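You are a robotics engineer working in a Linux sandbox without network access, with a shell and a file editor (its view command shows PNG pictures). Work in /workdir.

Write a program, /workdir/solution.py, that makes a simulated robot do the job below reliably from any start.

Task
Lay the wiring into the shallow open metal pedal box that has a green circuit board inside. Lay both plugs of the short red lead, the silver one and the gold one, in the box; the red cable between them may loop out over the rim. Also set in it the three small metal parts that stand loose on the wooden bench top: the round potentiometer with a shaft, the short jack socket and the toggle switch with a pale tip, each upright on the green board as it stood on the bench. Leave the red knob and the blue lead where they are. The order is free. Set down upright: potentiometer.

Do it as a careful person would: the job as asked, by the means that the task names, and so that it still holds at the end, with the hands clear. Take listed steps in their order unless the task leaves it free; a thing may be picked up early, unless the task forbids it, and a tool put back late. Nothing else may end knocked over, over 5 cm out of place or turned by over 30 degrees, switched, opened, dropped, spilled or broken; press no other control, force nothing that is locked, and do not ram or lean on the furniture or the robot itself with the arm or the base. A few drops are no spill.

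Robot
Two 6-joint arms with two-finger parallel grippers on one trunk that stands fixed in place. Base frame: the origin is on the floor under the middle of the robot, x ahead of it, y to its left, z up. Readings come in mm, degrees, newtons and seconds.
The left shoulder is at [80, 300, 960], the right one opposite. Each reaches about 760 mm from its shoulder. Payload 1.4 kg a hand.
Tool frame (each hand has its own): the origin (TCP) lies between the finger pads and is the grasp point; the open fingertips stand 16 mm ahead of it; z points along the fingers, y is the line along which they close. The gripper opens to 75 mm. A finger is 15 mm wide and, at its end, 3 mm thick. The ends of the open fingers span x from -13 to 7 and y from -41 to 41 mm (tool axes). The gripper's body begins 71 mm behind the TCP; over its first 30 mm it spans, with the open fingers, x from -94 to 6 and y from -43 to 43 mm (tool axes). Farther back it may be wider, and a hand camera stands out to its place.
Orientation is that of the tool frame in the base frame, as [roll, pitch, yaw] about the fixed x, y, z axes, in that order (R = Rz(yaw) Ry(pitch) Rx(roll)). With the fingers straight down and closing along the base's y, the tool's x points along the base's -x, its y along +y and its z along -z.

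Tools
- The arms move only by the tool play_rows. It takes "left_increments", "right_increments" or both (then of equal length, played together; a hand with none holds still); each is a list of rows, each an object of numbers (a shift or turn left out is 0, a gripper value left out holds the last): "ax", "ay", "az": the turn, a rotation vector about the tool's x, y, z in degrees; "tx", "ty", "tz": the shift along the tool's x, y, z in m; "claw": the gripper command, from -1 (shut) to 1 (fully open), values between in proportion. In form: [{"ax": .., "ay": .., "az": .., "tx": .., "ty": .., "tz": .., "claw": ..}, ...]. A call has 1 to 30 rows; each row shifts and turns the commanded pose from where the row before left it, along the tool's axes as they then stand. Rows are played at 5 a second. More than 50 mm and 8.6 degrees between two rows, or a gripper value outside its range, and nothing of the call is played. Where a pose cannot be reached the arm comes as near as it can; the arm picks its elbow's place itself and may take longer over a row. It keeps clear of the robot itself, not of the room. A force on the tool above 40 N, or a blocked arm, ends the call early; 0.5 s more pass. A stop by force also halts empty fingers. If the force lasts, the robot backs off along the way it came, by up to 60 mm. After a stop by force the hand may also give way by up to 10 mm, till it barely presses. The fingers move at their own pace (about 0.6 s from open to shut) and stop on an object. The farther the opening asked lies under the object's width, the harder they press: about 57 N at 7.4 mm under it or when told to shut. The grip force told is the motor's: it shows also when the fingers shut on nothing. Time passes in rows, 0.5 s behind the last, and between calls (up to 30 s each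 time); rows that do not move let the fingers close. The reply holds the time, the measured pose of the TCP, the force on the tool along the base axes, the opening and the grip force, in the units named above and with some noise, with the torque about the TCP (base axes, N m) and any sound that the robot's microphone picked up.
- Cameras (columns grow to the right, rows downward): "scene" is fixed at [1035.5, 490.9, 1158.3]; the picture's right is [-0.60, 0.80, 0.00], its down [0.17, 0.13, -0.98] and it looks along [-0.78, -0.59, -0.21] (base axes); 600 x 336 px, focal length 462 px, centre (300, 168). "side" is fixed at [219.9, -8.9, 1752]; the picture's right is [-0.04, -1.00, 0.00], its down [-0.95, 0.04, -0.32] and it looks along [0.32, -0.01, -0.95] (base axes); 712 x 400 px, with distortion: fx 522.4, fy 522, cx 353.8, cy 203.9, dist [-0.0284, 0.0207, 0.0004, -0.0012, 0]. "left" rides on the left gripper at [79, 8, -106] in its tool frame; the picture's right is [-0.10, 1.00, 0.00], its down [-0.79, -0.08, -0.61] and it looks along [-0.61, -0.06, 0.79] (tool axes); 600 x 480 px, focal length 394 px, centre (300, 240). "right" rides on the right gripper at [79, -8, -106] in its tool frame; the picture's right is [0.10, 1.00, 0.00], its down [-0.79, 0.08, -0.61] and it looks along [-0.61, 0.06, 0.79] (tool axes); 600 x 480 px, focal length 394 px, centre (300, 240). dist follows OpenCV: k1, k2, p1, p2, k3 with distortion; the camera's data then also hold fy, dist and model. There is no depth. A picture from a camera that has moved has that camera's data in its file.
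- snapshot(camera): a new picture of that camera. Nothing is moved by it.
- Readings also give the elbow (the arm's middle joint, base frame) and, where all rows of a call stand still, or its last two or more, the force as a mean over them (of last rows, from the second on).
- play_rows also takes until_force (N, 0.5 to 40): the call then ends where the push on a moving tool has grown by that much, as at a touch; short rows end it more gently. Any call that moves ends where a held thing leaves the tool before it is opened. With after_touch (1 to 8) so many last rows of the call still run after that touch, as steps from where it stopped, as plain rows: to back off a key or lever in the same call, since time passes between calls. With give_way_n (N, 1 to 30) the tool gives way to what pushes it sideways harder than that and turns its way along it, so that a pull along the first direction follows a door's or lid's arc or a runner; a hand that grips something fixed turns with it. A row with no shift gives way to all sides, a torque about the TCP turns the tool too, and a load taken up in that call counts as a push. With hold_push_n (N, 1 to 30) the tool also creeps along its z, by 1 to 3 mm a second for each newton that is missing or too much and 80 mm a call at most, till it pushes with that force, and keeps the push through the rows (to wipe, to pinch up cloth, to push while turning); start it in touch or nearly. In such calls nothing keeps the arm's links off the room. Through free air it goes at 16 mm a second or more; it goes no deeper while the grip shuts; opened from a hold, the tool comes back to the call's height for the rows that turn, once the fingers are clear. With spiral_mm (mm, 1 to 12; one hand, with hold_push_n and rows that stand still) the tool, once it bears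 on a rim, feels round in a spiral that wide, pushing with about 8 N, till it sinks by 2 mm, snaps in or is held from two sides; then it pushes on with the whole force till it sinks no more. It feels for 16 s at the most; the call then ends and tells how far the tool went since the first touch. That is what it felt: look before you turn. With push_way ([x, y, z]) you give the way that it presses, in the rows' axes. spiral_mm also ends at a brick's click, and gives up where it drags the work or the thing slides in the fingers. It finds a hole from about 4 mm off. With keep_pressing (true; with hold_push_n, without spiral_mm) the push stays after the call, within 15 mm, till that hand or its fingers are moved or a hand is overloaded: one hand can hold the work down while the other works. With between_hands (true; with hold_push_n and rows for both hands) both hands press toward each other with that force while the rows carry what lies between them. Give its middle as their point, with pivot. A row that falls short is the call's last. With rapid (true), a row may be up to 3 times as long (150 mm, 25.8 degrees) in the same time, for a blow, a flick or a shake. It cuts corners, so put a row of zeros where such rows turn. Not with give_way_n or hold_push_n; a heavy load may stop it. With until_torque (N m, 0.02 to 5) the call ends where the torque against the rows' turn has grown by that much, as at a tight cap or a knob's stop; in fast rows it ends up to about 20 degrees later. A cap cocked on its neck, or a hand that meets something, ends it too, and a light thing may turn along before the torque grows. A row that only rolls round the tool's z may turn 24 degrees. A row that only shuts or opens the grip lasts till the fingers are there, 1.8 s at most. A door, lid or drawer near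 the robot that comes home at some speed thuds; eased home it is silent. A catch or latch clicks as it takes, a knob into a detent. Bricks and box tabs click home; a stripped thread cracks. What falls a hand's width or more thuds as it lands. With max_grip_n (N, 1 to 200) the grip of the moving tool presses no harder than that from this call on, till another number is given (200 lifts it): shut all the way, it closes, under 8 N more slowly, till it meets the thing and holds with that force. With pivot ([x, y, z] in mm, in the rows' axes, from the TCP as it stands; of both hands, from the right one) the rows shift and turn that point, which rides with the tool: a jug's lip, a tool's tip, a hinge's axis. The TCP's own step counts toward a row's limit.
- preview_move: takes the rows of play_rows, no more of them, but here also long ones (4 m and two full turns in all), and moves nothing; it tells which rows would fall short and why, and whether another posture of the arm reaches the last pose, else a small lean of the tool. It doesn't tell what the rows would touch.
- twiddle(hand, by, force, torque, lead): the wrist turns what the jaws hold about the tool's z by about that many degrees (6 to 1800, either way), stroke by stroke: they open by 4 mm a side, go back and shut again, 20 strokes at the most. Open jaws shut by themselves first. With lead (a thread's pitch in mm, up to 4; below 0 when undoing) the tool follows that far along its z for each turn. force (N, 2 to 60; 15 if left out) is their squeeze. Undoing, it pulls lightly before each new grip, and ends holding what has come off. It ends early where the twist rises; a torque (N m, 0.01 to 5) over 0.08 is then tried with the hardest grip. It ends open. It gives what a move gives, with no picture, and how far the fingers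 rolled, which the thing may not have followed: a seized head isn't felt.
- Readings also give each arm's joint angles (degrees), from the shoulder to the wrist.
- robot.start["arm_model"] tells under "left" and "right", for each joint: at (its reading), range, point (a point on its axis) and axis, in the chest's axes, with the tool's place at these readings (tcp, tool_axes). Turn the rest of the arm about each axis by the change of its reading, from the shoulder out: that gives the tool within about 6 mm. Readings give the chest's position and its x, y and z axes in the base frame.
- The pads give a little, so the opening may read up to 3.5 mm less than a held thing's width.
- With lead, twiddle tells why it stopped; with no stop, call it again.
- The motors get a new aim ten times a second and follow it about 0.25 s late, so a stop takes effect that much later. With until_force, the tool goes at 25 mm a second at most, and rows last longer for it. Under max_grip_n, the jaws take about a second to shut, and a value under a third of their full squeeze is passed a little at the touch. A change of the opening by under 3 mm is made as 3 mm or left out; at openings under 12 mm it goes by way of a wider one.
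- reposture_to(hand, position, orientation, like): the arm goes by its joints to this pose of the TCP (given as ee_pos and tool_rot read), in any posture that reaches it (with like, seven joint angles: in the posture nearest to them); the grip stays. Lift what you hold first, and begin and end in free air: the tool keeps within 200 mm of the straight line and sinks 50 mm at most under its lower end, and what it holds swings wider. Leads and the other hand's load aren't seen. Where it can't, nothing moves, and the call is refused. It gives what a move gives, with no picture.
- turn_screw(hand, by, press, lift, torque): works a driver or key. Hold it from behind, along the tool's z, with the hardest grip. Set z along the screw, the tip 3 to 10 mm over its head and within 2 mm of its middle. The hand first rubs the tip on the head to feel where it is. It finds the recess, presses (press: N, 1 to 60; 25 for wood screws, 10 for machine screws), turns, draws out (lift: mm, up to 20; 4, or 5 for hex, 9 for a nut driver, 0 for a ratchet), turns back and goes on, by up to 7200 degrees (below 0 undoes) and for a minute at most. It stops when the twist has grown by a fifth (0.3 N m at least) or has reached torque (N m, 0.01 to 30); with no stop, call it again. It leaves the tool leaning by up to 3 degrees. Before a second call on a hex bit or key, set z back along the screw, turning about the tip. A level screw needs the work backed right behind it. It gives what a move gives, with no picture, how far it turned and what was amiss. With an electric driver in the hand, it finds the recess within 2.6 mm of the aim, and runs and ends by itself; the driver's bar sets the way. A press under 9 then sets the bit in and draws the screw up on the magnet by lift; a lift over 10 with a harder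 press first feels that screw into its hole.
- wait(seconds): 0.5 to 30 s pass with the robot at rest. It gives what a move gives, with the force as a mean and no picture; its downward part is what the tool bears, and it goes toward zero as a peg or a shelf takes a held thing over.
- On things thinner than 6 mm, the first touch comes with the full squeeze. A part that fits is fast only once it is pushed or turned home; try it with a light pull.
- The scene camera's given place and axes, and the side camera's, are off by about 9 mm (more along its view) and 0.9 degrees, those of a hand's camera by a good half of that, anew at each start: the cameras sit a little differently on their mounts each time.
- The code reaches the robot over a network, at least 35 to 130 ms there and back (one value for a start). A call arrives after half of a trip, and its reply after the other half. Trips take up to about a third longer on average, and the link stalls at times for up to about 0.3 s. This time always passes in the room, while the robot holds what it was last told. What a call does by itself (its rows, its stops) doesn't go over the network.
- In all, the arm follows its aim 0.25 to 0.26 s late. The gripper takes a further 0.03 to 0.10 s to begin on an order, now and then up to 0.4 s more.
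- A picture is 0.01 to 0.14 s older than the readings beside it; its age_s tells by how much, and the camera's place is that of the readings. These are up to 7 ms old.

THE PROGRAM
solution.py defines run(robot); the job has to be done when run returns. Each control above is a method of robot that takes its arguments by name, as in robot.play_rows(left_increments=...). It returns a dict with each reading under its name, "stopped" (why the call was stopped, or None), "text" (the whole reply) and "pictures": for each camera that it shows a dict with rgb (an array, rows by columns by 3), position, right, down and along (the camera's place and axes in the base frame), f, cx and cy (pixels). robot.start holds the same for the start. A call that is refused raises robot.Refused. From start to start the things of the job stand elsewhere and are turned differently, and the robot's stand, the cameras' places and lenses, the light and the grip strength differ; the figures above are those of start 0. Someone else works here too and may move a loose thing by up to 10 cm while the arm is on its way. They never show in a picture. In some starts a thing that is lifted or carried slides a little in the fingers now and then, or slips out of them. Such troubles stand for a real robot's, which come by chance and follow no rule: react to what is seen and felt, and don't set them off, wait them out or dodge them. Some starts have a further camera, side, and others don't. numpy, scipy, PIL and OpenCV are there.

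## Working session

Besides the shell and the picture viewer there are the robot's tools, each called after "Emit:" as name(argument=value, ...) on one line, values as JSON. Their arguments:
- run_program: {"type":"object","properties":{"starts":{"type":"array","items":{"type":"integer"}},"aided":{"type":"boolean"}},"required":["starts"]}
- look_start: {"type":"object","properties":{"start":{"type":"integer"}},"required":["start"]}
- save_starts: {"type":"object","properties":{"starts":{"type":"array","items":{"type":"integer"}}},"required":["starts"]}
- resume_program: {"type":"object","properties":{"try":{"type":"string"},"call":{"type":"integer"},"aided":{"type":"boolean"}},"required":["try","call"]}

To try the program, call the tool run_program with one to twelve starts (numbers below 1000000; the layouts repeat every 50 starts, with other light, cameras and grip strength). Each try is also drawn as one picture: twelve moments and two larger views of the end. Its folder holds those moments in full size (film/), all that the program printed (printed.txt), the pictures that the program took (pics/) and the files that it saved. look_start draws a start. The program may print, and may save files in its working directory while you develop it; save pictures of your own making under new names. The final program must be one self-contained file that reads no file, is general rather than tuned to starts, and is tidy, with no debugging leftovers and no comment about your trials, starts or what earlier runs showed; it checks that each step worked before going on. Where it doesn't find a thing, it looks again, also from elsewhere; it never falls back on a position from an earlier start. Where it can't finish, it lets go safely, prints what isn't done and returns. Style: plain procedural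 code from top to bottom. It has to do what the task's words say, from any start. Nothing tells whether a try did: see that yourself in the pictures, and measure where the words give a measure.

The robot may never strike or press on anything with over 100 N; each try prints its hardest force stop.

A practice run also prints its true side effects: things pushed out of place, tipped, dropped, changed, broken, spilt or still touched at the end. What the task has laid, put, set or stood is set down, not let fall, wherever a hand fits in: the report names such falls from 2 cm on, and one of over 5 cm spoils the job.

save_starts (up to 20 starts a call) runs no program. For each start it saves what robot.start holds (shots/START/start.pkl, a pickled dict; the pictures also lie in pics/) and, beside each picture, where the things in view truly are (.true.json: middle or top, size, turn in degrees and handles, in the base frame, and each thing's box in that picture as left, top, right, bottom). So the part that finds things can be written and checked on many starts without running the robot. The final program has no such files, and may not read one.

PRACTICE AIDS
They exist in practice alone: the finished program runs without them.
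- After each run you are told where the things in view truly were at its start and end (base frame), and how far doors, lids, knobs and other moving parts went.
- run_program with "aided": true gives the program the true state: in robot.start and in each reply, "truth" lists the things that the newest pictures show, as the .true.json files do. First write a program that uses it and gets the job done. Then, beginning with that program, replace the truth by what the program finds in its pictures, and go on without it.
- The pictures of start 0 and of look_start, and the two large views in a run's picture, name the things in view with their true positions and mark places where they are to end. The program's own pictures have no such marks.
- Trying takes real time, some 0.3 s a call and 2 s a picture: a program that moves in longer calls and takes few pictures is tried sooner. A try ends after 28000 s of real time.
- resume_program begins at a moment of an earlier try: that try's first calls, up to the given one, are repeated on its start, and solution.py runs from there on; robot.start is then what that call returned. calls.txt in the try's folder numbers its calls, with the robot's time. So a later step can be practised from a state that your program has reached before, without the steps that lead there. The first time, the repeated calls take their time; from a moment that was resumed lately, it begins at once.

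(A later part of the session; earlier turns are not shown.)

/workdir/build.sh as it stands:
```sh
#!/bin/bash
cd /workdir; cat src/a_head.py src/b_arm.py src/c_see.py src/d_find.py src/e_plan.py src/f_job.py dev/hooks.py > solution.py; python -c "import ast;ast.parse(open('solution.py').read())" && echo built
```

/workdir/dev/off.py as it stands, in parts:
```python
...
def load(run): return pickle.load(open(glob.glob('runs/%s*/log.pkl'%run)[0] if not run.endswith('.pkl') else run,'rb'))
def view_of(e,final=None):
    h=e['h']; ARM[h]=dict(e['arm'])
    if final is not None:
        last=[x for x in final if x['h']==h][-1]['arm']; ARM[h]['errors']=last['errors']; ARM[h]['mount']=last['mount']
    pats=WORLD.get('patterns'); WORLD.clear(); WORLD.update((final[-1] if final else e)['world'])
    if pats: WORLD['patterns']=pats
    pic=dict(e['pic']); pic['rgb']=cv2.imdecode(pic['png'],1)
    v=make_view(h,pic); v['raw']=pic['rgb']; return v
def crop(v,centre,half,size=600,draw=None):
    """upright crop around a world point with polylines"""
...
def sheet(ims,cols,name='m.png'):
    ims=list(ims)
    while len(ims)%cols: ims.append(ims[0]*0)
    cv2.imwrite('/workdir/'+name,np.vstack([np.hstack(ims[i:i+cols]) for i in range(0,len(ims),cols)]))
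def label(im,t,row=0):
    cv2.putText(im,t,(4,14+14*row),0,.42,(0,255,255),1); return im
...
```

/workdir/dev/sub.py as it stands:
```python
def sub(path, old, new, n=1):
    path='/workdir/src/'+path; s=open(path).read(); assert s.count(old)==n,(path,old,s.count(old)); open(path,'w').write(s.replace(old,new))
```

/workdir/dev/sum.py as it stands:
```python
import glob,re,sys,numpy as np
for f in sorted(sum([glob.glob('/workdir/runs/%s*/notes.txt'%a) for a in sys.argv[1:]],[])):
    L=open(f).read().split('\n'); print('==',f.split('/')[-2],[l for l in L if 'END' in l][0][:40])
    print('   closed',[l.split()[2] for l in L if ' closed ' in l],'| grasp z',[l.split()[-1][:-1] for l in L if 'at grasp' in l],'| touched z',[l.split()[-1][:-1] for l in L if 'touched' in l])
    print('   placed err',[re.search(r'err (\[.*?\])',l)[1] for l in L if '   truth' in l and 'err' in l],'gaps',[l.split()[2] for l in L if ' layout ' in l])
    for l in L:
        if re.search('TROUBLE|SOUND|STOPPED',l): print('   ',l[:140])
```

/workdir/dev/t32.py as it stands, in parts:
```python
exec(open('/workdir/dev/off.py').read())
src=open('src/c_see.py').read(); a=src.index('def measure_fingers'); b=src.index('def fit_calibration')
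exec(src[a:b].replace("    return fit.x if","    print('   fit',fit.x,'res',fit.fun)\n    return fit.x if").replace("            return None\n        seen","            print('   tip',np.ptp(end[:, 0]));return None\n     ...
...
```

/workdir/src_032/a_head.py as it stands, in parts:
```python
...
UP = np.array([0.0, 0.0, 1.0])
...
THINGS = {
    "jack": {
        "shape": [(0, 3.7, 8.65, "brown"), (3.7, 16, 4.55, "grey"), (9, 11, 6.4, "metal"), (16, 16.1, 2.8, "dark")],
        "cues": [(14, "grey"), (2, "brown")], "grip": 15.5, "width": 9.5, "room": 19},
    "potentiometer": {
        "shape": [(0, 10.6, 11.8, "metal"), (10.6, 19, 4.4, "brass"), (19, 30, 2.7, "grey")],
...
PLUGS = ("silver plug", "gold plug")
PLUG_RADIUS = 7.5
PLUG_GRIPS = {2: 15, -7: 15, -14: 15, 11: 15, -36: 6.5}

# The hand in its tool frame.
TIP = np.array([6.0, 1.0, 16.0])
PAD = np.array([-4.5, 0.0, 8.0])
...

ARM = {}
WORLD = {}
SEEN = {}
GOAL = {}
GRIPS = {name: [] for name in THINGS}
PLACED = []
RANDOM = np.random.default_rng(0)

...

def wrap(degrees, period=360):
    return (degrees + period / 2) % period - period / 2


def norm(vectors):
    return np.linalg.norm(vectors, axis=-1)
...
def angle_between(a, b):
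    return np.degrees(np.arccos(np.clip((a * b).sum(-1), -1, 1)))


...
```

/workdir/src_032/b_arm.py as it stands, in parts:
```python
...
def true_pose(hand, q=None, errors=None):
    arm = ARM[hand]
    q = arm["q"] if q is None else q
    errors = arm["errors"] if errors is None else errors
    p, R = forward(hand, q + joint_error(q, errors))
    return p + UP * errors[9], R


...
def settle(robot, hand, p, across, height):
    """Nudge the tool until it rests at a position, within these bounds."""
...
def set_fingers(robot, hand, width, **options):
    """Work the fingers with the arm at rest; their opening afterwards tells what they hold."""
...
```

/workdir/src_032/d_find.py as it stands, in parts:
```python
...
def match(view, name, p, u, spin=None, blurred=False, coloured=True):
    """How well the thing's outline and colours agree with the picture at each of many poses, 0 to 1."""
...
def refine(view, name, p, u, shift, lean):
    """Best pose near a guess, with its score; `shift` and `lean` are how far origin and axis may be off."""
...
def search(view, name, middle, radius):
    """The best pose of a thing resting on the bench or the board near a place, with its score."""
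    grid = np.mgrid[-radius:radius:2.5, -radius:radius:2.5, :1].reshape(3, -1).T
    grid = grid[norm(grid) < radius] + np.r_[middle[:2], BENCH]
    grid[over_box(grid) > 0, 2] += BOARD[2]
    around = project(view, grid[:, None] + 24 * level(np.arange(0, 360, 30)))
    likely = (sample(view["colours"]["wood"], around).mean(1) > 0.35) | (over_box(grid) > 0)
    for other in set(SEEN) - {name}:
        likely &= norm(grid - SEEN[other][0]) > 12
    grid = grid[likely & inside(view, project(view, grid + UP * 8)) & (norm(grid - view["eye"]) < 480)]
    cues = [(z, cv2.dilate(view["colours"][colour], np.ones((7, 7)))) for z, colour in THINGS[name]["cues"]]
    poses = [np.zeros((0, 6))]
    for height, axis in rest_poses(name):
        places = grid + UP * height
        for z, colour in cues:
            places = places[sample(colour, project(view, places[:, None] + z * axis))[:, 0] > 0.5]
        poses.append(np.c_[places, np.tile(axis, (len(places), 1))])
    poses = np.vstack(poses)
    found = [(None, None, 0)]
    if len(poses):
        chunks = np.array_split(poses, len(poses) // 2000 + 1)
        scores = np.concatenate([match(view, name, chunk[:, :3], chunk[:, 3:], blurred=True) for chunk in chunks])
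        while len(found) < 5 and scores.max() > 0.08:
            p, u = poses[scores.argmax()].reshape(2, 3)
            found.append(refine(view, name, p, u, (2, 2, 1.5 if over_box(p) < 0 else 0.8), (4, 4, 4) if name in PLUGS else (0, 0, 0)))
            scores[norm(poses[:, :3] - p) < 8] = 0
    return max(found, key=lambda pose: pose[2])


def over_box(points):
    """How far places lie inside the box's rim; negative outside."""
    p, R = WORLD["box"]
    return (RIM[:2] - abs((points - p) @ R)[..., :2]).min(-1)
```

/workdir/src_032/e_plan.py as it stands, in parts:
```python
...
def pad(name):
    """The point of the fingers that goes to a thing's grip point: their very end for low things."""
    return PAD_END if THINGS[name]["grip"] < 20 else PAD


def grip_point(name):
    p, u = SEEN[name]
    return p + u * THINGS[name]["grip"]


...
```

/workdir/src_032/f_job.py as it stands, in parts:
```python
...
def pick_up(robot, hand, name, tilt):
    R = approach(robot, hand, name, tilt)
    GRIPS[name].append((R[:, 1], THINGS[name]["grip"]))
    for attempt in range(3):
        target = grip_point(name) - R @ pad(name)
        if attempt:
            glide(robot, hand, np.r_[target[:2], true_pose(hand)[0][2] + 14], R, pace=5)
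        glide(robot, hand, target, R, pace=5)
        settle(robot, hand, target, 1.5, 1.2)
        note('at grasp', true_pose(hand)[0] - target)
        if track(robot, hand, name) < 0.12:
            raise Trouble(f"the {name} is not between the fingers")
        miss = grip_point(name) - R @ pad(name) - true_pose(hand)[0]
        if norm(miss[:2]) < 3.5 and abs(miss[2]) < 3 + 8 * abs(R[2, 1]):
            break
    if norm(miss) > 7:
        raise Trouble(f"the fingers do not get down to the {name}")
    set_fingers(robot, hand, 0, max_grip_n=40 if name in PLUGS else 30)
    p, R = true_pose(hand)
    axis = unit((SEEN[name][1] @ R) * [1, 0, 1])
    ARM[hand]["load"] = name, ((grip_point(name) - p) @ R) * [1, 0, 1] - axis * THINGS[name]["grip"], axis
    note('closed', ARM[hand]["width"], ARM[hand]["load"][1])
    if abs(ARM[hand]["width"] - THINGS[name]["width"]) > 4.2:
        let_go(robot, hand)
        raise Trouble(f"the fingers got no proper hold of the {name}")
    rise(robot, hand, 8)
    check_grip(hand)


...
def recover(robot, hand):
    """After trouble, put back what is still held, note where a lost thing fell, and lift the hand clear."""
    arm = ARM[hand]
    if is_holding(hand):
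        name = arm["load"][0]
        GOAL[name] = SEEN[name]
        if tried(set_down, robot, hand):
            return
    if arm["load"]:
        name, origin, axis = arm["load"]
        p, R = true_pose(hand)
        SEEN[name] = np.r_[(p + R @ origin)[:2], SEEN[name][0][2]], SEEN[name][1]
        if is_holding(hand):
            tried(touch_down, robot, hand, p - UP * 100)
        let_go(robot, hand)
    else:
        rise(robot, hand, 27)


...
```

```bash
cd /workdir && python - <<'P'
exec(open('dev/sub.py').read())
sub('src/f_job.py','''    for attempt in range(3):
        target = grip_point(name) - R @ pad(name)
        if attempt:
''','''    target = grip_point(name) - R @ pad(name)
    for attempt in range(3):
        if attempt:
''')
sub('src/f_job.py','''        miss = grip_point(name) - R @ pad(name) - true_pose(hand)[0]
''','''        target = grip_point(name) - R @ pad(name)
        miss = target - true_pose(hand)[0]
''')
sub('src/f_job.py','''    set_fingers(robot, hand, 0, max_grip_n''','''    settle(robot, hand, target, 1.8, 1.5)
    set_fingers(robot, hand, 0, max_grip_n''')
P
./build.sh; sed -n '/^def pick_up/,/^def is_holding/p' src/f_job.py
```

```text
built
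def pick_up(robot, hand, name, tilt):
    R = approach(robot, hand, name, tilt)
    GRIPS[name].append((R[:, 1], THINGS[name]["grip"]))
    for attempt in range(3):
        target = grip_point(name) - R @ pad(name)
        if attempt:
            glide(robot, hand, np.r_[target[:2], true_pose(hand)[0][2] + 14], R, pace=5)
        glide(robot, hand, target, R, pace=5)
        settle(robot, hand, target, 1.5, 1.2)
        note('at grasp', true_pose(hand)[0] - target)
        if track(robot, hand, name) < 0.12:
            raise Trouble(f"the {name} is not between the fingers")
        miss = grip_point(name) - R @ pad(name) - true_pose(hand)[0]
        if norm(miss[:2]) < 3.5 and abs(miss[2]) < 3 + 8 * abs(R[2, 1]):
            break
    if norm(miss) > 7:
        raise Trouble(f"the fingers do not get down to the {name}")
    set_fingers(robot, hand, 0, max_grip_n=40 if name in PLUGS else 30)
    p, R = true_pose(hand)
    axis = unit((SEEN[name][1] @ R) * [1, 0, 1])
    ARM[hand]["load"] = name, ((grip_point(name) - p) @ R) * [1, 0, 1] - axis * THINGS[name]["grip"], axis
    note('closed', ARM[hand]["width"], ARM[hand]["load"][1])
    if abs(ARM[hand]["width"] - THINGS[name]["width"]) > 4.2:
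        let_go(robot, hand)
        raise Trouble(f"the fingers got no proper hold of the {name}")
    rise(robot, hand, 8)
    check_grip(hand)


def is_holding(hand):Traceback (most recent call last):
  File "<stdin>", line 2, in <module>
  File "<string>", line 2, in sub
FileNotFoundError: [Errno 2] No such file or directory: '/workdir/src/src/f_job.py'
```

Emit:
run_program(starts=[81,82,165,179,105,120], aided=true)

```text
start 81: the program ran to its end; ended at 322 s after 206 calls; force stops 0; side effects: none; picture: runs/034_start81/film.png
truly, at the start (base frame, mm): red lead silver plug middle [463.0, -135.0, 867.0], turned -90.0 degrees; open pedal chassis middle [475.0, 84.0, 880.0], turned -2.0 degrees; red lead gold plug middle [463.0, -195.0, 867.0], turned 90.0 degrees; potentiometer middle [539.0, 170.0, 875.0], turned 29.0 degrees; spare jack middle [516.0, 220.0, 868.0], turned -162.0 degrees; spare toggle middle [569.0, 71.0, 880.0], turned -129.0 degrees; spare knob middle [470.0, 280.0, 867.0], turned 90.0 degrees; blue lead silver plug middle [463.0, -275.0, 867.0], turned -90.0 degrees; blue lead gold plug middle [463.0, -335.0, 867.0], turned 90.0 degrees; blue lead middle [575.0, -299.0, 864.0]; rechargeable battery middle [500.0, -455.0, 889.0], turned -90.0 degrees; rechargeable battery middle [500.0, -485.0, 889.0], turned -90.0 degrees; battery holder middle [500.0, -500.0, 871.0], turned -90.0 degrees; red lead middle [575.0, -159.0, 864.0]; rechargeable battery middle [500.0, -515.0, 889.0], turned -90.0 degrees; rechargeable battery middle [500.0, -545.0, 889.0], turned -90.0 degrees
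truly, at the end (base frame, mm): red lead silver plug middle [464.0, 80.0, 896.0], turned 169.0 degrees; open pedal chassis middle [475.0, 83.0, 880.0], turned -2.0 degrees; red lead gold plug middle [461.0, 54.0, 896.0], turned -126.0 degrees; potentiometer middle [466.0, 107.0, 903.0], turned 18.0 degrees; spare jack middle [511.0, 107.0, 896.0], turned 179.0 degrees; spare toggle middle [435.0, 98.0, 908.0], turned -143.0 degrees; blue lead gold plug middle [463.0, -335.0, 867.0], turned 90.0 degrees; spare knob middle [470.0, 280.0, 867.0], turned 90.0 degrees; blue lead silver plug middle [463.0, -275.0, 867.0], turned -90.0 degrees; rechargeable battery middle [500.0, -455.0, 889.0], turned -90.0 degrees; rechargeable battery middle [500.0, -485.0, 889.0], turned -90.0 degrees; rechargeable battery middle [500.0, -515.0, 889.0], turned -90.0 degrees; battery holder middle [500.0, -500.0, 871.0], turned -90.0 degrees; rechargeable battery middle [500.0, -545.0, 889.0], turned -90.0 degrees; blue lead middle [575.0, -299.0, 864.0]; guitar pickup middle [490.0, -670.0, 869.0], turned -100.0 degrees
truly, parts that move: tuner power switch turns from -12 (shut) to 12 (open) degrees: -12 at the start, -12 to -12 on the way, -12 at the end; guitar volume knob turns from 0 (shut) to 300 (open) degrees: 300 at the start, 300 to 300 on the way, 300 at the end
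The jack is in the box.
The potentiometer is in the box.
The toggle is in the box.
The silver plug is in the box.
The gold plug is in the box.

start 82: the program ran to its end; ended at 314 s after 189 calls; force stops 0; side effects: none; picture: runs/034_start82/film.png
truly, at the start (base frame, mm): red lead silver plug middle [463.0, -185.0, 867.0], turned -90.0 degrees; open pedal chassis middle [449.0, -4.0, 880.0], turned 65.0 degrees; red lead gold plug middle [463.0, -245.0, 867.0], turned 90.0 degrees; potentiometer middle [419.0, 106.0, 875.0], turned 54.0 degrees; spare jack middle [565.0, 216.0, 868.0], turned 99.0 degrees; spare toggle middle [644.0, 196.0, 880.0], turned 1.0 degrees; blue lead silver plug middle [463.0, -325.0, 867.0], turned -90.0 degrees; spare knob middle [470.0, 230.0, 867.0], turned 90.0 degrees; blue lead gold plug middle [463.0, -385.0, 867.0], turned 90.0 degrees; blue lead middle [575.0, -349.0, 864.0]; red lead middle [575.0, -209.0, 864.0]; guitar lead silver plug middle [681.0, -157.0, 867.0], turned 151.0 degrees; polishing cloth middle [735.0, 510.0, 863.0], its own corners [[680.0, 576.0, 863.0], [690.0, 437.0, 863.0], [790.0, 444.0, 863.0], [780.0, 583.0, 863.0]], 100% lying open; top blue cabinet drawer middle [598.0, -350.0, 537.0], slid to 0.0 (shut 0.0, open 315.0); guitar lead middle [800.0, -343.0, 878.0]; electric guitar middle [838.0, 474.0, 888.0], turned -90.0 degrees
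truly, at the end (base frame, mm): red lead silver plug middle [445.0, -3.0, 895.0], turned -78.0 degrees; open pedal chassis middle [449.0, -4.0, 880.0], turned 65.0 degrees; red lead gold plug middle [449.0, -24.0, 897.0], turned -67.0 degrees; potentiometer middle [465.0, 29.0, 903.0], turned 47.0 degrees; spare jack middle [427.0, 13.0, 896.0], turned 70.0 degrees; spare toggle middle [435.0, 38.0, 908.0], turned -18.0 degrees; blue lead gold plug middle [463.0, -385.0, 867.0], turned 90.0 degrees; blue lead silver plug middle [463.0, -325.0, 867.0], turned -90.0 degrees; spare knob middle [470.0, 230.0, 867.0], turned 90.0 degrees; rechargeable battery middle [500.0, -505.0, 889.0], turned -90.0 degrees; rechargeable battery middle [500.0, -535.0, 889.0], turned -90.0 degrees; battery holder middle [500.0, -550.0, 871.0], turned -90.0 degrees; rechargeable battery middle [500.0, -565.0, 889.0], turned -90.0 degrees; blue lead middle [575.0, -349.0, 864.0]; rechargeable battery middle [500.0, -595.0, 889.0], turned -90.0 degrees; guitar pickup middle [490.0, -720.0, 869.0], turned -100.0 degrees
truly, parts that move: top blue cabinet drawer slides from 0 (shut) to 315 (open) mm: 0 at the start, 0 to 0 on the way, 0 at the end; tuner power switch turns from -12 (shut) to 12 (open) degrees: -12 at the start, -12 to -12 on the way, -12 at the end; battery tester contact arm turns from 0 (shut) to 110 (open) degrees: -0 at the start, -0 to -0 on the way, -0 at the end; guitar volume knob turns from 0 (shut) to 300 (open) degrees: 300 at the start, 300 to 300 on the way, 300 at the end; guitar sixth string slides from 0 (shut) to 3 (open) mm: -0 at the start, -0 to -0 on the way, -0 at the end; guitar fifth string slides from 0 (shut) to 3 (open) mm: -0 at the start, -0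 to -0 on the way, -0 at the end
The jack is in the box.
The potentiometer is in the box.
The toggle is in the box.
The silver plug is in the box.
The gold plug is in the box.

start 165: the program ran to its end; ended at 317 s after 205 calls; force stops 0; side effects: none; picture: runs/034_start165/film.png
truly, at the start (base frame, mm): red lead silver plug middle [463.0, -185.0, 867.0], turned -90.0 degrees; open pedal chassis middle [543.0, -48.0, 880.0], turned -31.0 degrees; red lead gold plug middle [463.0, -245.0, 867.0], turned 90.0 degrees; potentiometer middle [494.0, 140.0, 875.0], turned -172.0 degrees; spare jack middle [429.0, 130.0, 868.0], turned -163.0 degrees; spare toggle middle [505.0, 85.0, 880.0], turned 161.0 degrees; blue lead silver plug middle [463.0, -325.0, 867.0], turned -90.0 degrees; spare knob middle [470.0, 230.0, 867.0], turned 90.0 degrees; blue lead gold plug middle [463.0, -385.0, 867.0], turned 90.0 degrees; blue lead middle [575.0, -349.0, 864.0]; red lead middle [575.0, -209.0, 864.0]; rechargeable battery middle [500.0, -505.0, 889.0], turned -90.0 degrees; rechargeable battery middle [500.0, -535.0, 889.0], turned -90.0 degrees; battery holder middle [500.0, -550.0, 871.0], turned -90.0 degrees; rechargeable battery middle [500.0, -565.0, 889.0], turned -90.0 degrees; guitar lead silver plug middle [681.0, -157.0, 867.0], turned 151.0 degrees
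truly, at the end (base frame, mm): red lead silver plug middle [535.0, -44.0, 896.0], turned 125.0 degrees; open pedal chassis middle [543.0, -47.0, 880.0], turned -31.0 degrees; red lead gold plug middle [553.0, -68.0, 895.0], turned 110.0 degrees; potentiometer middle [512.0, -35.0, 903.0], turned 170.0 degrees; spare jack middle [545.0, -17.0, 896.0], turned -162.0 degrees; spare toggle middle [521.0, -6.0, 908.0], turned 154.0 degrees; blue lead gold plug middle [463.0, -385.0, 867.0], turned 90.0 degrees; blue lead silver plug middle [463.0, -325.0, 867.0], turned -90.0 degrees; spare knob middle [470.0, 230.0, 867.0], turned 90.0 degrees; rechargeable battery middle [500.0, -505.0, 889.0], turned -90.0 degrees; rechargeable battery middle [500.0, -535.0, 889.0], turned -90.0 degrees; battery holder middle [500.0, -550.0, 871.0], turned -90.0 degrees; rechargeable battery middle [500.0, -565.0, 889.0], turned -90.0 degrees; blue lead middle [575.0, -349.0, 864.0]; rechargeable battery middle [500.0, -595.0, 889.0], turned -90.0 degrees; battery tester middle [680.0, -500.0, 901.0], turned -90.0 degrees
truly, parts that move: tuner power switch turns from -12 (shut) to 12 (open) degrees: -12 at the start, -12 to -12 on the way, -12 at the end
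The jack is in the box.
The potentiometer is in the box.
The toggle is in the box.
The silver plug is in the box.
The gold plug is in the box.

start 179: the program ran to its end; ended at 311 s after 197 calls; force stops 0; side effects: none; picture: runs/034_start179/film.png
truly, at the start (base frame, mm): red lead silver plug middle [463.0, -135.0, 867.0], turned -90.0 degrees; open pedal chassis middle [538.0, -10.0, 880.0], turned -26.0 degrees; red lead gold plug middle [463.0, -195.0, 867.0], turned 90.0 degrees; potentiometer middle [536.0, 121.0, 875.0], turned -87.0 degrees; spare jack middle [466.0, 208.0, 868.0], turned -123.0 degrees; spare toggle middle [579.0, 207.0, 880.0], turned -161.0 degrees; spare knob middle [470.0, 280.0, 867.0], turned 90.0 degrees; blue lead silver plug middle [463.0, -275.0, 867.0], turned -90.0 degrees; blue lead gold plug middle [463.0, -335.0, 867.0], turned 90.0 degrees; blue lead middle [575.0, -299.0, 864.0]; rechargeable battery middle [500.0, -455.0, 889.0], turned -90.0 degrees; rechargeable battery middle [500.0, -485.0, 889.0], turned -90.0 degrees; battery holder middle [500.0, -500.0, 871.0], turned -90.0 degrees; red lead middle [575.0, -159.0, 864.0]; rechargeable battery middle [500.0, -515.0, 889.0], turned -90.0 degrees; rechargeable battery middle [500.0, -545.0, 889.0], turned -90.0 degrees
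truly, at the end (base frame, mm): red lead silver plug middle [536.0, 1.0, 896.0], turned 123.0 degrees; open pedal chassis middle [538.0, -10.0, 880.0], turned -26.0 degrees; red lead gold plug middle [553.0, -25.0, 896.0], turned 117.0 degrees; potentiometer middle [507.0, 1.0, 903.0], turned -100.0 degrees; spare jack middle [535.0, 20.0, 896.0], turned -148.0 degrees; spare toggle middle [513.0, 32.0, 908.0], turned 176.0 degrees; blue lead gold plug middle [463.0, -335.0, 867.0], turned 90.0 degrees; spare knob middle [470.0, 280.0, 867.0], turned 90.0 degrees; blue lead silver plug middle [463.0, -275.0, 867.0], turned -90.0 degrees; rechargeable battery middle [500.0, -455.0, 889.0], turned -90.0 degrees; rechargeable battery middle [500.0, -485.0, 889.0], turned -90.0 degrees; rechargeable battery middle [500.0, -515.0, 889.0], turned -90.0 degrees; battery holder middle [500.0, -500.0, 871.0], turned -90.0 degrees; rechargeable battery middle [500.0, -545.0, 889.0], turned -90.0 degrees; blue lead middle [575.0, -299.0, 864.0]; guitar pickup middle [490.0, -670.0, 869.0], turned -100.0 degrees
truly, parts that move: tuner power switch turns from -12 (shut) to 12 (open) degrees: -12 at the start, -12 to -12 on the way, -12 at the end
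The jack is in the box.
The potentiometer is in the box.
The toggle is in the box.
The silver plug is in the box.
The gold plug is in the box.

start 105: the program ran to its end; ended at 324 s after 204 calls; force stops 0; side effects: none; picture: runs/034_start105/film.png
truly, at the start (base frame, mm): red lead silver plug middle [513.0, -185.0, 867.0], turned -90.0 degrees; open pedal chassis middle [628.0, -53.0, 880.0], turned 88.0 degrees; red lead gold plug middle [513.0, -245.0, 867.0], turned 90.0 degrees; potentiometer middle [538.0, 127.0, 875.0], turned -26.0 degrees; spare jack middle [631.0, 74.0, 868.0], turned 29.0 degrees; spare toggle middle [483.0, 114.0, 880.0], turned 146.0 degrees; blue lead silver plug middle [513.0, -325.0, 867.0], turned -90.0 degrees; spare knob middle [520.0, 230.0, 867.0], turned 90.0 degrees; blue lead gold plug middle [513.0, -385.0, 867.0], turned 90.0 degrees; blue lead middle [625.0, -349.0, 864.0]; red lead middle [625.0, -209.0, 864.0]; rechargeable battery middle [550.0, -505.0, 889.0], turned -90.0 degrees; rechargeable battery middle [550.0, -535.0, 889.0], turned -90.0 degrees; battery holder middle [550.0, -550.0, 871.0], turned -90.0 degrees; rechargeable battery middle [550.0, -565.0, 889.0], turned -90.0 degrees; rechargeable battery middle [550.0, -595.0, 889.0], turned -90.0 degrees
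truly, at the end (base frame, mm): red lead silver plug middle [624.0, -59.0, 896.0], turned 93.0 degrees; open pedal chassis middle [628.0, -53.0, 880.0], turned 88.0 degrees; red lead gold plug middle [618.0, -92.0, 896.0], turned 70.0 degrees; potentiometer middle [628.0, -31.0, 903.0], turned -37.0 degrees; spare jack middle [602.0, -43.0, 896.0], turned 22.0 degrees; spare toggle middle [600.0, -16.0, 908.0], turned 140.0 degrees; blue lead gold plug middle [513.0, -385.0, 867.0], turned 90.0 degrees; blue lead silver plug middle [513.0, -325.0, 867.0], turned -90.0 degrees; spare knob middle [520.0, 230.0, 867.0], turned 90.0 degrees; rechargeable battery middle [550.0, -505.0, 889.0], turned -90.0 degrees; rechargeable battery middle [550.0, -535.0, 889.0], turned -90.0 degrees; battery holder middle [550.0, -550.0, 871.0], turned -90.0 degrees; rechargeable battery middle [550.0, -565.0, 889.0], turned -90.0 degrees; blue lead middle [625.0, -349.0, 864.0]; rechargeable battery middle [550.0, -595.0, 889.0], turned -90.0 degrees; guitar pickup middle [540.0, -720.0, 869.0], turned -100.0 degrees
truly, parts that move: tuner power switch turns from -12 (shut) to 12 (open) degrees: -12 at the start, -12 to -12 on the way, -12 at the end; battery tester contact arm turns from 0 (shut) to 110 (open) degrees: -0 at the start, -0 to -0 on the way, -0 at the end
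The jack is in the box.
The potentiometer is in the box.
The toggle is in the box.
The silver plug is in the box.
The gold plug is in the box.

start 120: the program ran to its end; ended at 299 s after 192 calls; force stops 0; side effects: none; picture: runs/034_start120/film.png
truly, at the start (base frame, mm): red lead silver plug middle [513.0, -135.0, 867.0], turned -90.0 degrees; open pedal chassis middle [577.0, -4.0, 880.0], turned 55.0 degrees; red lead gold plug middle [513.0, -195.0, 867.0], turned 90.0 degrees; potentiometer middle [551.0, 128.0, 875.0], turned -162.0 degrees; spare jack middle [675.0, 302.0, 868.0], turned -149.0 degrees; spare toggle middle [659.0, 148.0, 880.0], turned -39.0 degrees; spare knob middle [520.0, 280.0, 867.0], turned 90.0 degrees; blue lead silver plug middle [513.0, -275.0, 867.0], turned -90.0 degrees; blue lead gold plug middle [513.0, -335.0, 867.0], turned 90.0 degrees; rechargeable battery middle [550.0, -455.0, 889.0], turned -90.0 degrees; blue lead middle [625.0, -299.0, 864.0]; battery holder middle [550.0, -500.0, 871.0], turned -90.0 degrees; red lead middle [625.0, -159.0, 864.0]; battery tester middle [730.0, -450.0, 901.0], turned -90.0 degrees; guitar lead silver plug middle [731.0, -107.0, 867.0], turned 151.0 degrees; battery tester contact arm middle [754.0, -450.0, 947.0], turned to -0.0 degrees (shut 0.0, open 110.0)
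truly, at the end (base frame, mm): red lead silver plug middle [567.0, -2.0, 896.0], turned -82.0 degrees; open pedal chassis middle [577.0, -4.0, 880.0], turned 55.0 degrees; red lead gold plug middle [582.0, -25.0, 896.0], turned -48.0 degrees; potentiometer middle [559.0, 21.0, 903.0], turned -176.0 degrees; spare jack middle [544.0, -3.0, 896.0], turned 179.0 degrees; spare toggle middle [581.0, 38.0, 908.0], turned -56.0 degrees; blue lead gold plug middle [513.0, -335.0, 867.0], turned 90.0 degrees; spare knob middle [520.0, 280.0, 867.0], turned 90.0 degrees; blue lead silver plug middle [513.0, -275.0, 867.0], turned -90.0 degrees; rechargeable battery middle [550.0, -455.0, 889.0], turned -90.0 degrees; rechargeable battery middle [550.0, -485.0, 889.0], turned -90.0 degrees; rechargeable battery middle [550.0, -515.0, 889.0], turned -90.0 degrees; battery holder middle [550.0, -500.0, 871.0], turned -90.0 degrees; rechargeable battery middle [550.0, -545.0, 889.0], turned -90.0 degrees; blue lead middle [625.0, -299.0, 864.0]; guitar pickup middle [540.0, -670.0, 869.0], turned -100.0 degrees
truly, parts that move: battery tester contact arm turns from 0 (shut) to 110 (open) degrees: -0 at the start, -0 to -0 on the way, -0 at the end; tuner power switch turns from -12 (shut) to 12 (open) degrees: -12 at the start, -12 to -12 on the way, -12 at the end; guitar volume knob turns from 0 (shut) to 300 (open) degrees: 300 at the start, 300 to 300 on the way, 300 at the end; guitar sixth string slides from 0 (shut) to 3 (open) mm: -0 at the start, -0 to -0 on the way, -0 at the end; guitar fifth string slides from 0 (shut) to 3 (open) mm: -0 at the start, -0 to -0 on the way, -0 at the end; guitar fourth string slides from 0 (shut) to 3 (open) mm: -0 at the start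, -0 to -0 on the way, -0 at the end; guitar tone knob turns from 0 (shut) to 300 (open) degrees: 300 at the start, 300 to 300 on the way, 300 at the end
The jack is in the box.
The potentiometer is in the box.
The toggle is in the box.
The silver plug is in the box.
The gold plug is in the box.
```

```bash
cd /workdir && python - <<'P'
exec(open('dev/sub.py').read())
sub('f_job.py','''    for attempt in range(3):
        target = grip_point(name) - R @ pad(name)
        if attempt:
''','''    target = grip_point(name) - R @ pad(name)
    for attempt in range(3):
        if attempt:
''')
sub('f_job.py','''        miss = grip_point(name) - R @ pad(name) - true_pose(hand)[0]
''','''        target = grip_point(name) - R @ pad(name)
        miss = target - true_pose(hand)[0]
''')
sub('f_job.py','''    set_fingers(robot, hand, 0, max_grip_n''','''    settle(robot, hand, target, 1.8, 1.5)
    set_fingers(robot, hand, 0, max_grip_n''')
P
./build.sh; sed -n '/^def pick_up/,/set_fingers/p' src/f_job.py; python dev/sum.py 034
cat > dev/ends.py <<'P'
# ends.py prefix: last inspection picture of each logged run
exec(open('/workdir/dev/off.py').read())
ims=[]
for pre in sys.argv[1:]:
  for d in sorted(glob.glob('runs/%s*/log.pkl'%pre)):
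    L=load(d); e=[e for e in L if 'inspect_box' in e['tag']][-1]; v=view_of(e)
    ims.append(label(crop(v,WORLD['box'][0]+UP*30,170,520),d.split('/')[1]))
sheet(ims,3)
P
python dev/ends.py 034
```

```text
built
def pick_up(robot, hand, name, tilt):
    R = approach(robot, hand, name, tilt)
    GRIPS[name].append((R[:, 1], THINGS[name]["grip"]))
    target = grip_point(name) - R @ pad(name)
    for attempt in range(3):
        if attempt:
            glide(robot, hand, np.r_[target[:2], true_pose(hand)[0][2] + 14], R, pace=5)
        glide(robot, hand, target, R, pace=5)
        settle(robot, hand, target, 1.5, 1.2)
        note('at grasp', true_pose(hand)[0] - target)
        if track(robot, hand, name) < 0.12:
            raise Trouble(f"the {name} is not between the fingers")
        target = grip_point(name) - R @ pad(name)
        miss = target - true_pose(hand)[0]
        if norm(miss[:2]) < 3.5 and abs(miss[2]) < 3 + 8 * abs(R[2, 1]):
            break
    if norm(miss) > 7:
        raise Trouble(f"the fingers do not get down to the {name}")
    settle(robot, hand, target, 1.8, 1.5)
    set_fingers(robot, hand, 0, max_grip_n=40 if name in PLUGS else 30)
== 034_start105 [47] END 323.6 204 cpu 22.8 ['jack', 'po
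   closed ['7.9', '4.6', '6.6', '13.9', '13.9'] | grasp z ['-0.6', '', '', '-0.9', '1.9'] | touched z ['-0.6', '0.9', '0.9', '1.3', '1.8']
   placed err ['[ 1.6  0.3 -0.5]', '[ 0.8  0.1 -2.5]', '[ 4.7 -1.5 -3.5]', '[-1.1 -0.8  0. ]', '[ 1.7 -1.1  0. ]'] gaps ['2.0', '2.0', '2.1', '2.1', '2.1']
== 034_start120 [46] END 299.1 192 cpu 22.33 ['jack', 'p
   closed ['7.8', '4.6', '6.5', '13.6', '13.1'] | grasp z ['', '0.8', '-0.6', '0.4', '4.7', '5.8'] | touched z ['0.3', '0.7', '-0.7', '1.1', '-0.2']
   placed err ['[-0.5 -1.6 -0.5]', '[ 1.3  0.2 -2.5]', '[-0.9  1.4 -0.5]', '[ 1.6  1.5 -1. ]', '[0.5 0.4 1. ]'] gaps ['3.9', '4.0', '0.7', '0.7', '-0.4']
== 034_start165 [49] END 317.1 205 cpu 22.92 ['jack', 'p
   closed ['7.9', '4.3', '6.5', '14.0', '4.7'] | grasp z ['-0.8', '0.6', '-0.4', '-0.7', '-0.2'] | touched z ['-0.5', '1.4', '-0.4', '2.1', '0.5']
   placed err ['[ 2.2  1.6 -0.5]', '[ 0.6  3.1 -1.5]', '[ 3.  -1.  -1.5]', '[-2.4 -3.7 -1. ]', '[ 0.9 -1.3  0. ]'] gaps ['5.3', '5.8', '3.4', '3.2', '1.6']
== 034_start179 [47] END 311.0 197 cpu 22.08 ['jack', 'p
   closed ['7.8', '4.8', '6.2', '14.0', '4.8'] | grasp z ['0.2', '-0.7', '1.2', '0.7', ''] | touched z ['1.5', '0.9', '-1.1', '1.4', '0.3']
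   placed err ['[ 4.   1.3 -2.5]', '[ 1.7  1.3 -2.5]', '[ 1.9 -1.1 -0.5]', '[-0.6 -2.3 -1. ]', '[-4.  -1.6  0. ]'] gaps ['5.1', '4.8', '4.0', '2.4', '2.6']
== 034_start81 [49] END 322.1 206 cpu 22.63 ['jack', 'p
   closed ['7.8', '5.1', '6.4', '14.0', '13.8'] | grasp z ['0.7', '0.6', '-0.8', '0.6', '0.9'] | touched z ['0.5', '-0.4', '0.8', '0.3', '0.1']
   placed err ['[ 3.1 -0.1 -0.5]', '[ 3.7 -1.  -0.5]', '[ 3.6 -1.4 -1.5]', '[-0.6 -1.   0. ]', '[-0.1 -1.1  0. ]'] gaps ['2.3', '2.3', '2.3', '2.3', '1.6']
== 034_start82 [46] END 314.2 189 cpu 22.14 ['jack', 'p
   closed ['7.7', '4.8', '6.0', '14.2', '13.4'] | grasp z ['-0.8', '-0.9', '-1.1', '0.4', '0.6'] | touched z ['1.4', '', '0.6', '0.6', '1.4']
   placed err ['[-0.2 -0.6 -0.5]', '[ 1.2 -1.6 -1.5]', '[ 4.4 -1.6 -0.5]', '[0.2 0.8 0. ]', '[ 1.7  3.5 -2. ]'] gaps ['4.6', '2.8', '2.8', '1.8', '1.4']
```

View /workdir/m.png

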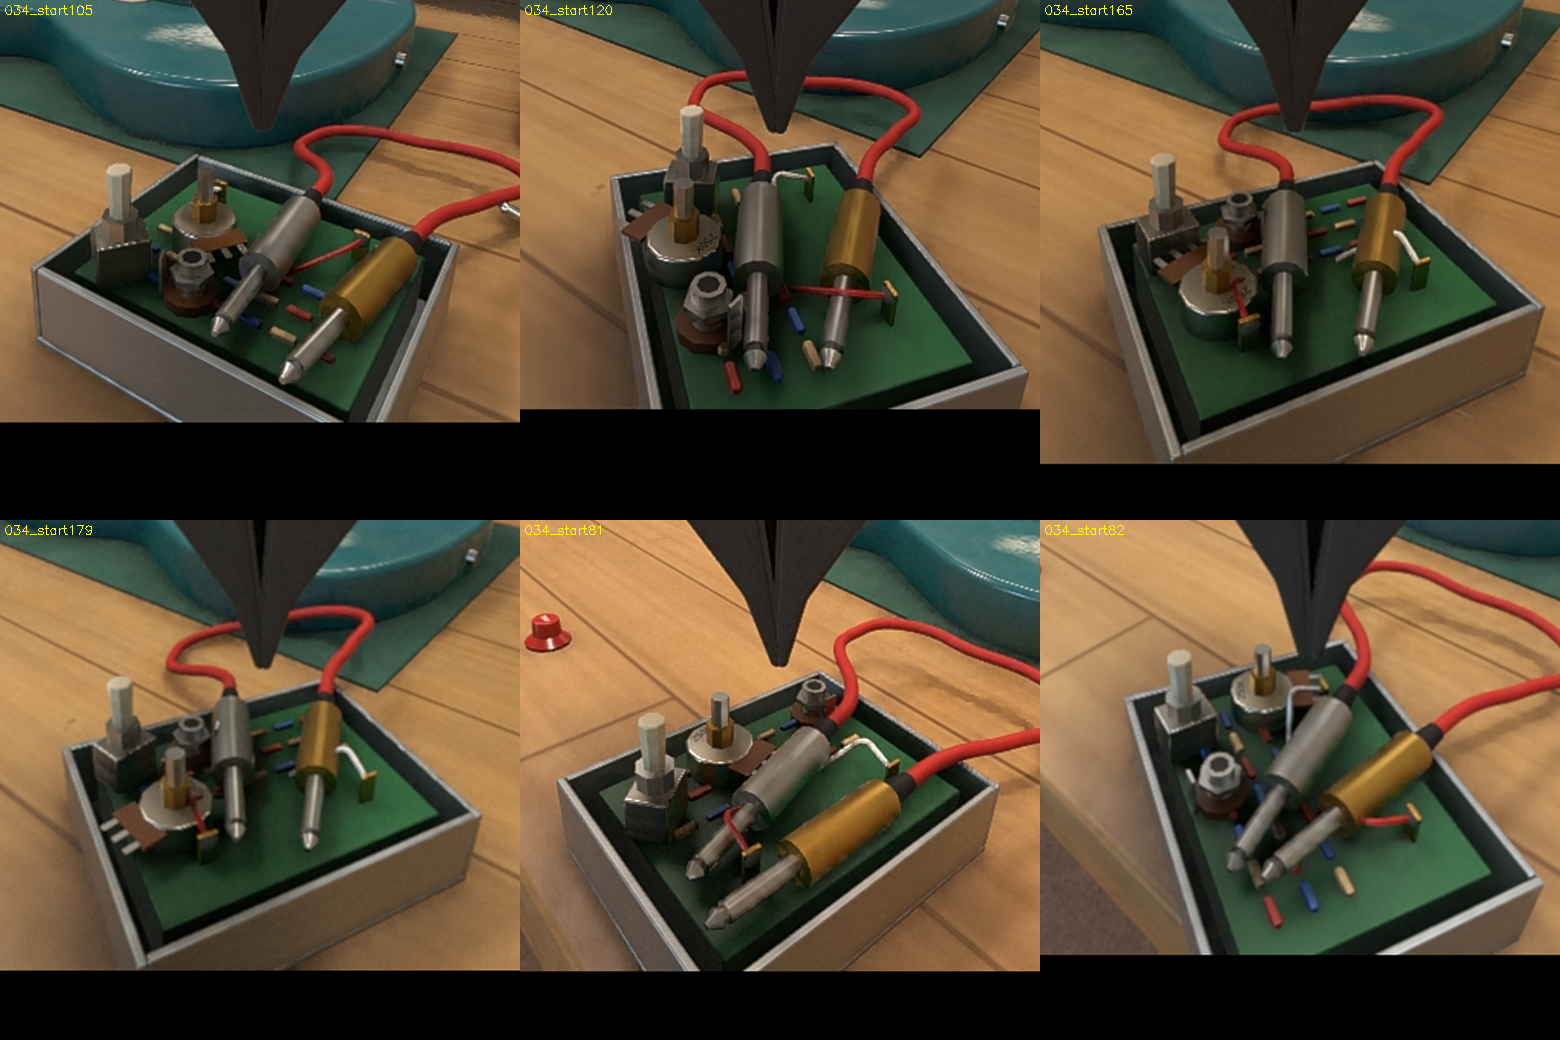

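```bash
cd /workdir && python - <<'P'
exec(open('dev/sub.py').read())
sub('a_head.py','''PLUG_RADIUS = 7.5
PLUG_GRIPS = {2: 15, -7: 15, -14: 15, 11: 15, -36: 6.5}
''','''PLUG_RADIUS = 7.5

# Places along a plug, on its barrel or its pin, where it may be gripped, and how thick it is there.
PLUG_GRIPS = {2: 15, -7: 15, -14: 15, 11: 15, -36: 6.5}
''')
sub('a_head.py','''ARM = {}
WORLD = {}
SEEN = {}
GOAL = {}
GRIPS = {name: [] for name in THINGS}
PLACED = []
''','''ARM = {}                                # each arm's model, readings, command and load
WORLD = {}                              # the box's pose and the patterns it is found by
SEEN = {}                               # where each thing was last seen
GOAL = {}                               # where each thing is to go
GRIPS = {name: [] for name in THINGS}   # the grips tried on each thing
PLACED = []                             # the things that are known to be in the box
''')
sub('a_head.py','''# The hand in its tool frame.
''','''# The hand in its tool frame: fingertip corner, middle and end of the pads, camera.
''')
sub('d_find.py','''            found.append(refine(view, name, p, u, (2, 2, 1.5 if over_box(p) < 0 else 0.8), (4, 4, 4) if name in PLUGS else (0, 0, 0)))
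''','''            shift, lean = (2, 2, 1.5 if over_box(p) < 0 else 0.8), (4, 4, 4) if name in PLUGS else (0, 0, 0)
            found.append(refine(view, name, p, u, shift, lean))
''')
P
./final.sh; awk 'length>120{print FILENAME": "FNR": "length": "$0}' solution.py; python -m pyflakes solution.py 2>&1 | head; grep -n "open(\|pickle\|truth\|import" solution.py
```

```text
final 1291 lines, longest 127
solution.py: 41: 125:         "shape": [(-47.2, -20.4, 3.1, "grey"), (-20.4, 19.1, 7.22, "grey"), (19.1, 30, 3.85, "dark"), (30, 41, 3.25, "red")],
solution.py: 44: 126:         "shape": [(-47.2, -20.4, 3.1, "grey"), (-20.4, 19.1, 7.22, "brass"), (19.1, 30, 3.85, "dark"), (30, 41, 3.25, "red")],
solution.py: 619: 121:     for distance, swivel, tilt in ((220, 0, 0), (240, 25, 15), (240, -25, 15), (260, 0, 30), (300, 15, 0), (300, -15, 0),
solution.py: 727: 122:             spin = np.full(len(ps), spins[match(view, name, ps[[0] * 60], us[[0] * 60], spins, step < 5, False).argmax()])
solution.py: 897: 127:         return (0.05 if name in PLUGS else 0.2) * angle_between(R @ axis, u) ** 2 + 0.02 * angle_between(R[:, :, 1], now[:, 1])
python3.13: No module named pyflakes
8:import itertools
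10:import cv2
11:import numpy as np
12:from scipy.optimize import least_squares
13:from scipy.spatial.transform import Rotation
```

```bash
cd /workdir && python - <<'P'
exec(open('dev/sub.py').read())
sub('a_head.py','''        "shape": [(-47.2, -20.4, 3.1, "grey"), (-20.4, 19.1, 7.22, "grey"), (19.1, 30, 3.85, "dark"), (30, 41, 3.25, "red")],
''','''        "shape": [(-47.2, -20.4, 3.1, "grey"), (-20.4, 19.1, 7.22, "grey"),
                  (19.1, 30, 3.85, "dark"), (30, 41, 3.25, "red")],
''')
sub('a_head.py','''        "shape": [(-47.2, -20.4, 3.1, "grey"), (-20.4, 19.1, 7.22, "brass"), (19.1, 30, 3.85, "dark"), (30, 41, 3.25, "red")],
''','''        "shape": [(-47.2, -20.4, 3.1, "grey"), (-20.4, 19.1, 7.22, "brass"),
                  (19.1, 30, 3.85, "dark"), (30, 41, 3.25, "red")],
''')
sub('c_see.py','''    for distance, swivel, tilt in ((220, 0, 0), (240, 25, 15), (240, -25, 15), (260, 0, 30), (300, 15, 0), (300, -15, 0),
                                   (200, 10, 25), (200, -10, 25), (200, 40, 0), (200, -40, 0)):
''','''    for distance, swivel, tilt in ((220, 0, 0), (240, 25, 15), (240, -25, 15), (260, 0, 30), (300, 15, 0),
                                   (300, -15, 0), (200, 10, 25), (200, -10, 25), (200, 40, 0), (200, -40, 0)):
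''')
sub('d_find.py','''            spin = np.full(len(ps), spins[match(view, name, ps[[0] * 60], us[[0] * 60], spins, step < 5, False).argmax()])
''','''            fits = match(view, name, ps[[0] * len(spins)], us[[0] * len(spins)], spins, step < 5, False)
            spin = np.full(len(ps), spins[fits.argmax()])
''')
sub('e_plan.py','''        return (0.05 if name in PLUGS else 0.2) * angle_between(R @ axis, u) ** 2 + 0.02 * angle_between(R[:, :, 1], now[:, 1])
''','''        askew = angle_between(R @ axis, u)
        return (0.05 if name in PLUGS else 0.2) * askew ** 2 + 0.02 * angle_between(R[:, :, 1], now[:, 1])
''')
P
./final.sh; python - <<'P'
# names defined but never used, and names used but never defined
import ast,builtins,collections
src=open('/workdir/solution.py').read(); t=ast.parse(src)
loads=collections.Counter(n.id for n in ast.walk(t) if isinstance(n,ast.Name) and isinstance(n.ctx,ast.Load))
top=set()
for n in t.body:
    if isinstance(n,(ast.FunctionDef,ast.ClassDef)): top.add(n.name)
    elif isinstance(n,ast.Assign): top|={x.id for x in ast.walk(n) if isinstance(x,ast.Name) and isinstance(x.ctx,ast.Store)}
    elif isinstance(n,(ast.Import,ast.ImportFrom)): top|={a.asname or a.name for a in n.names}
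print('unused top',[x for x in top if not loads[x]])
for f in t.body:
    if isinstance(f,ast.FunctionDef):
        st={x.id for x in ast.walk(f) if isinstance(x,ast.Name) and isinstance(x.ctx,ast.Store)}|{a.arg for a in ast.walk(f) if isinstance(a,ast.arg)}|{x.name for x in ast.walk(f) if isinstance(x,(ast.FunctionDef,ast.ExceptHandler)) and x is not f and x.name}
        ld={x.id for x in ast.walk(f) if isinstance(x,ast.Name) and isinstance(x.ctx,ast.Load)}
        if st-ld-{'_'}: print(f.name,'unused',st-ld-{'_'})
        und=ld-st-top-set(dir(builtins))
        if und: print(f.name,'UNDEFINED',und)
P
grep -n '#' solution.py
```

```text
final 1295 lines, longest 120
unused top ['wrap']
settle unused {'attempt'}
rise unused {'attempt'}
set_fingers unused {'attempt'}
approach unused {'attempt'}
touch_down unused {'step'}
set_down unused {'attempt'}
recover unused {'axis'}
20:# The box in its own frame: half length, half width and height.
27:# Each thing is a stack of cylinders (from, to, radius, colour) along its axis; its pose is
28:# (origin, axis). Cues are places on the axis whose colour gives it away. It is gripped at
29:# `grip` on the axis, where it is `width` thick, and needs `room` beside a plug's fingers.
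53:# Places along a plug, on its barrel or its pin, where it may be gripped, and how thick it is there.
56:# The hand in its tool frame: fingertip corner, middle and end of the pads, camera.
62:# How far a joint trails its command when it turns backward and forward.
65:ARM = {}                                # each arm's model, readings, command and load
66:WORLD = {}                              # the box's pose and the patterns it is found by
67:SEEN = {}                               # where each thing was last seen
68:GOAL = {}                               # where each thing is to go
69:GRIPS = {name: [] for name in THINGS}   # the grips tried on each thing
70:PLACED = []                             # the things that are known to be in the box
78:# ---------------------------------------------------------------- geometry
128:# ---------------------------------------------------------------- arm model
216:# ---------------------------------------------------------------- motion
349:# ---------------------------------------------------------------- pictures
454:# ---------------------------------------------------------------- the box and the calibration
636:# ---------------------------------------------------------------- finding the things
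782:# ---------------------------------------------------------------- planning
988:# ---------------------------------------------------------------- looking for things
1094:# ---------------------------------------------------------------- handling
1234:# ---------------------------------------------------------------- the job
```

```bash
cd /workdir && python - <<'P'
exec(open('dev/sub.py').read())
sub('a_head.py','''def wrap(degrees, period=360):
    return (degrees + period / 2) % period - period / 2


''','')
sub('f_job.py','''        name, origin, axis = arm["load"]
        p, R = true_pose(hand)
        SEEN''','''        name, origin, _ = arm["load"]
        p, R = true_pose(hand)
        SEEN''')
P
grep -n "wrap" src/*.py dev/hooks.py; ./build.sh
```

```text
built
```

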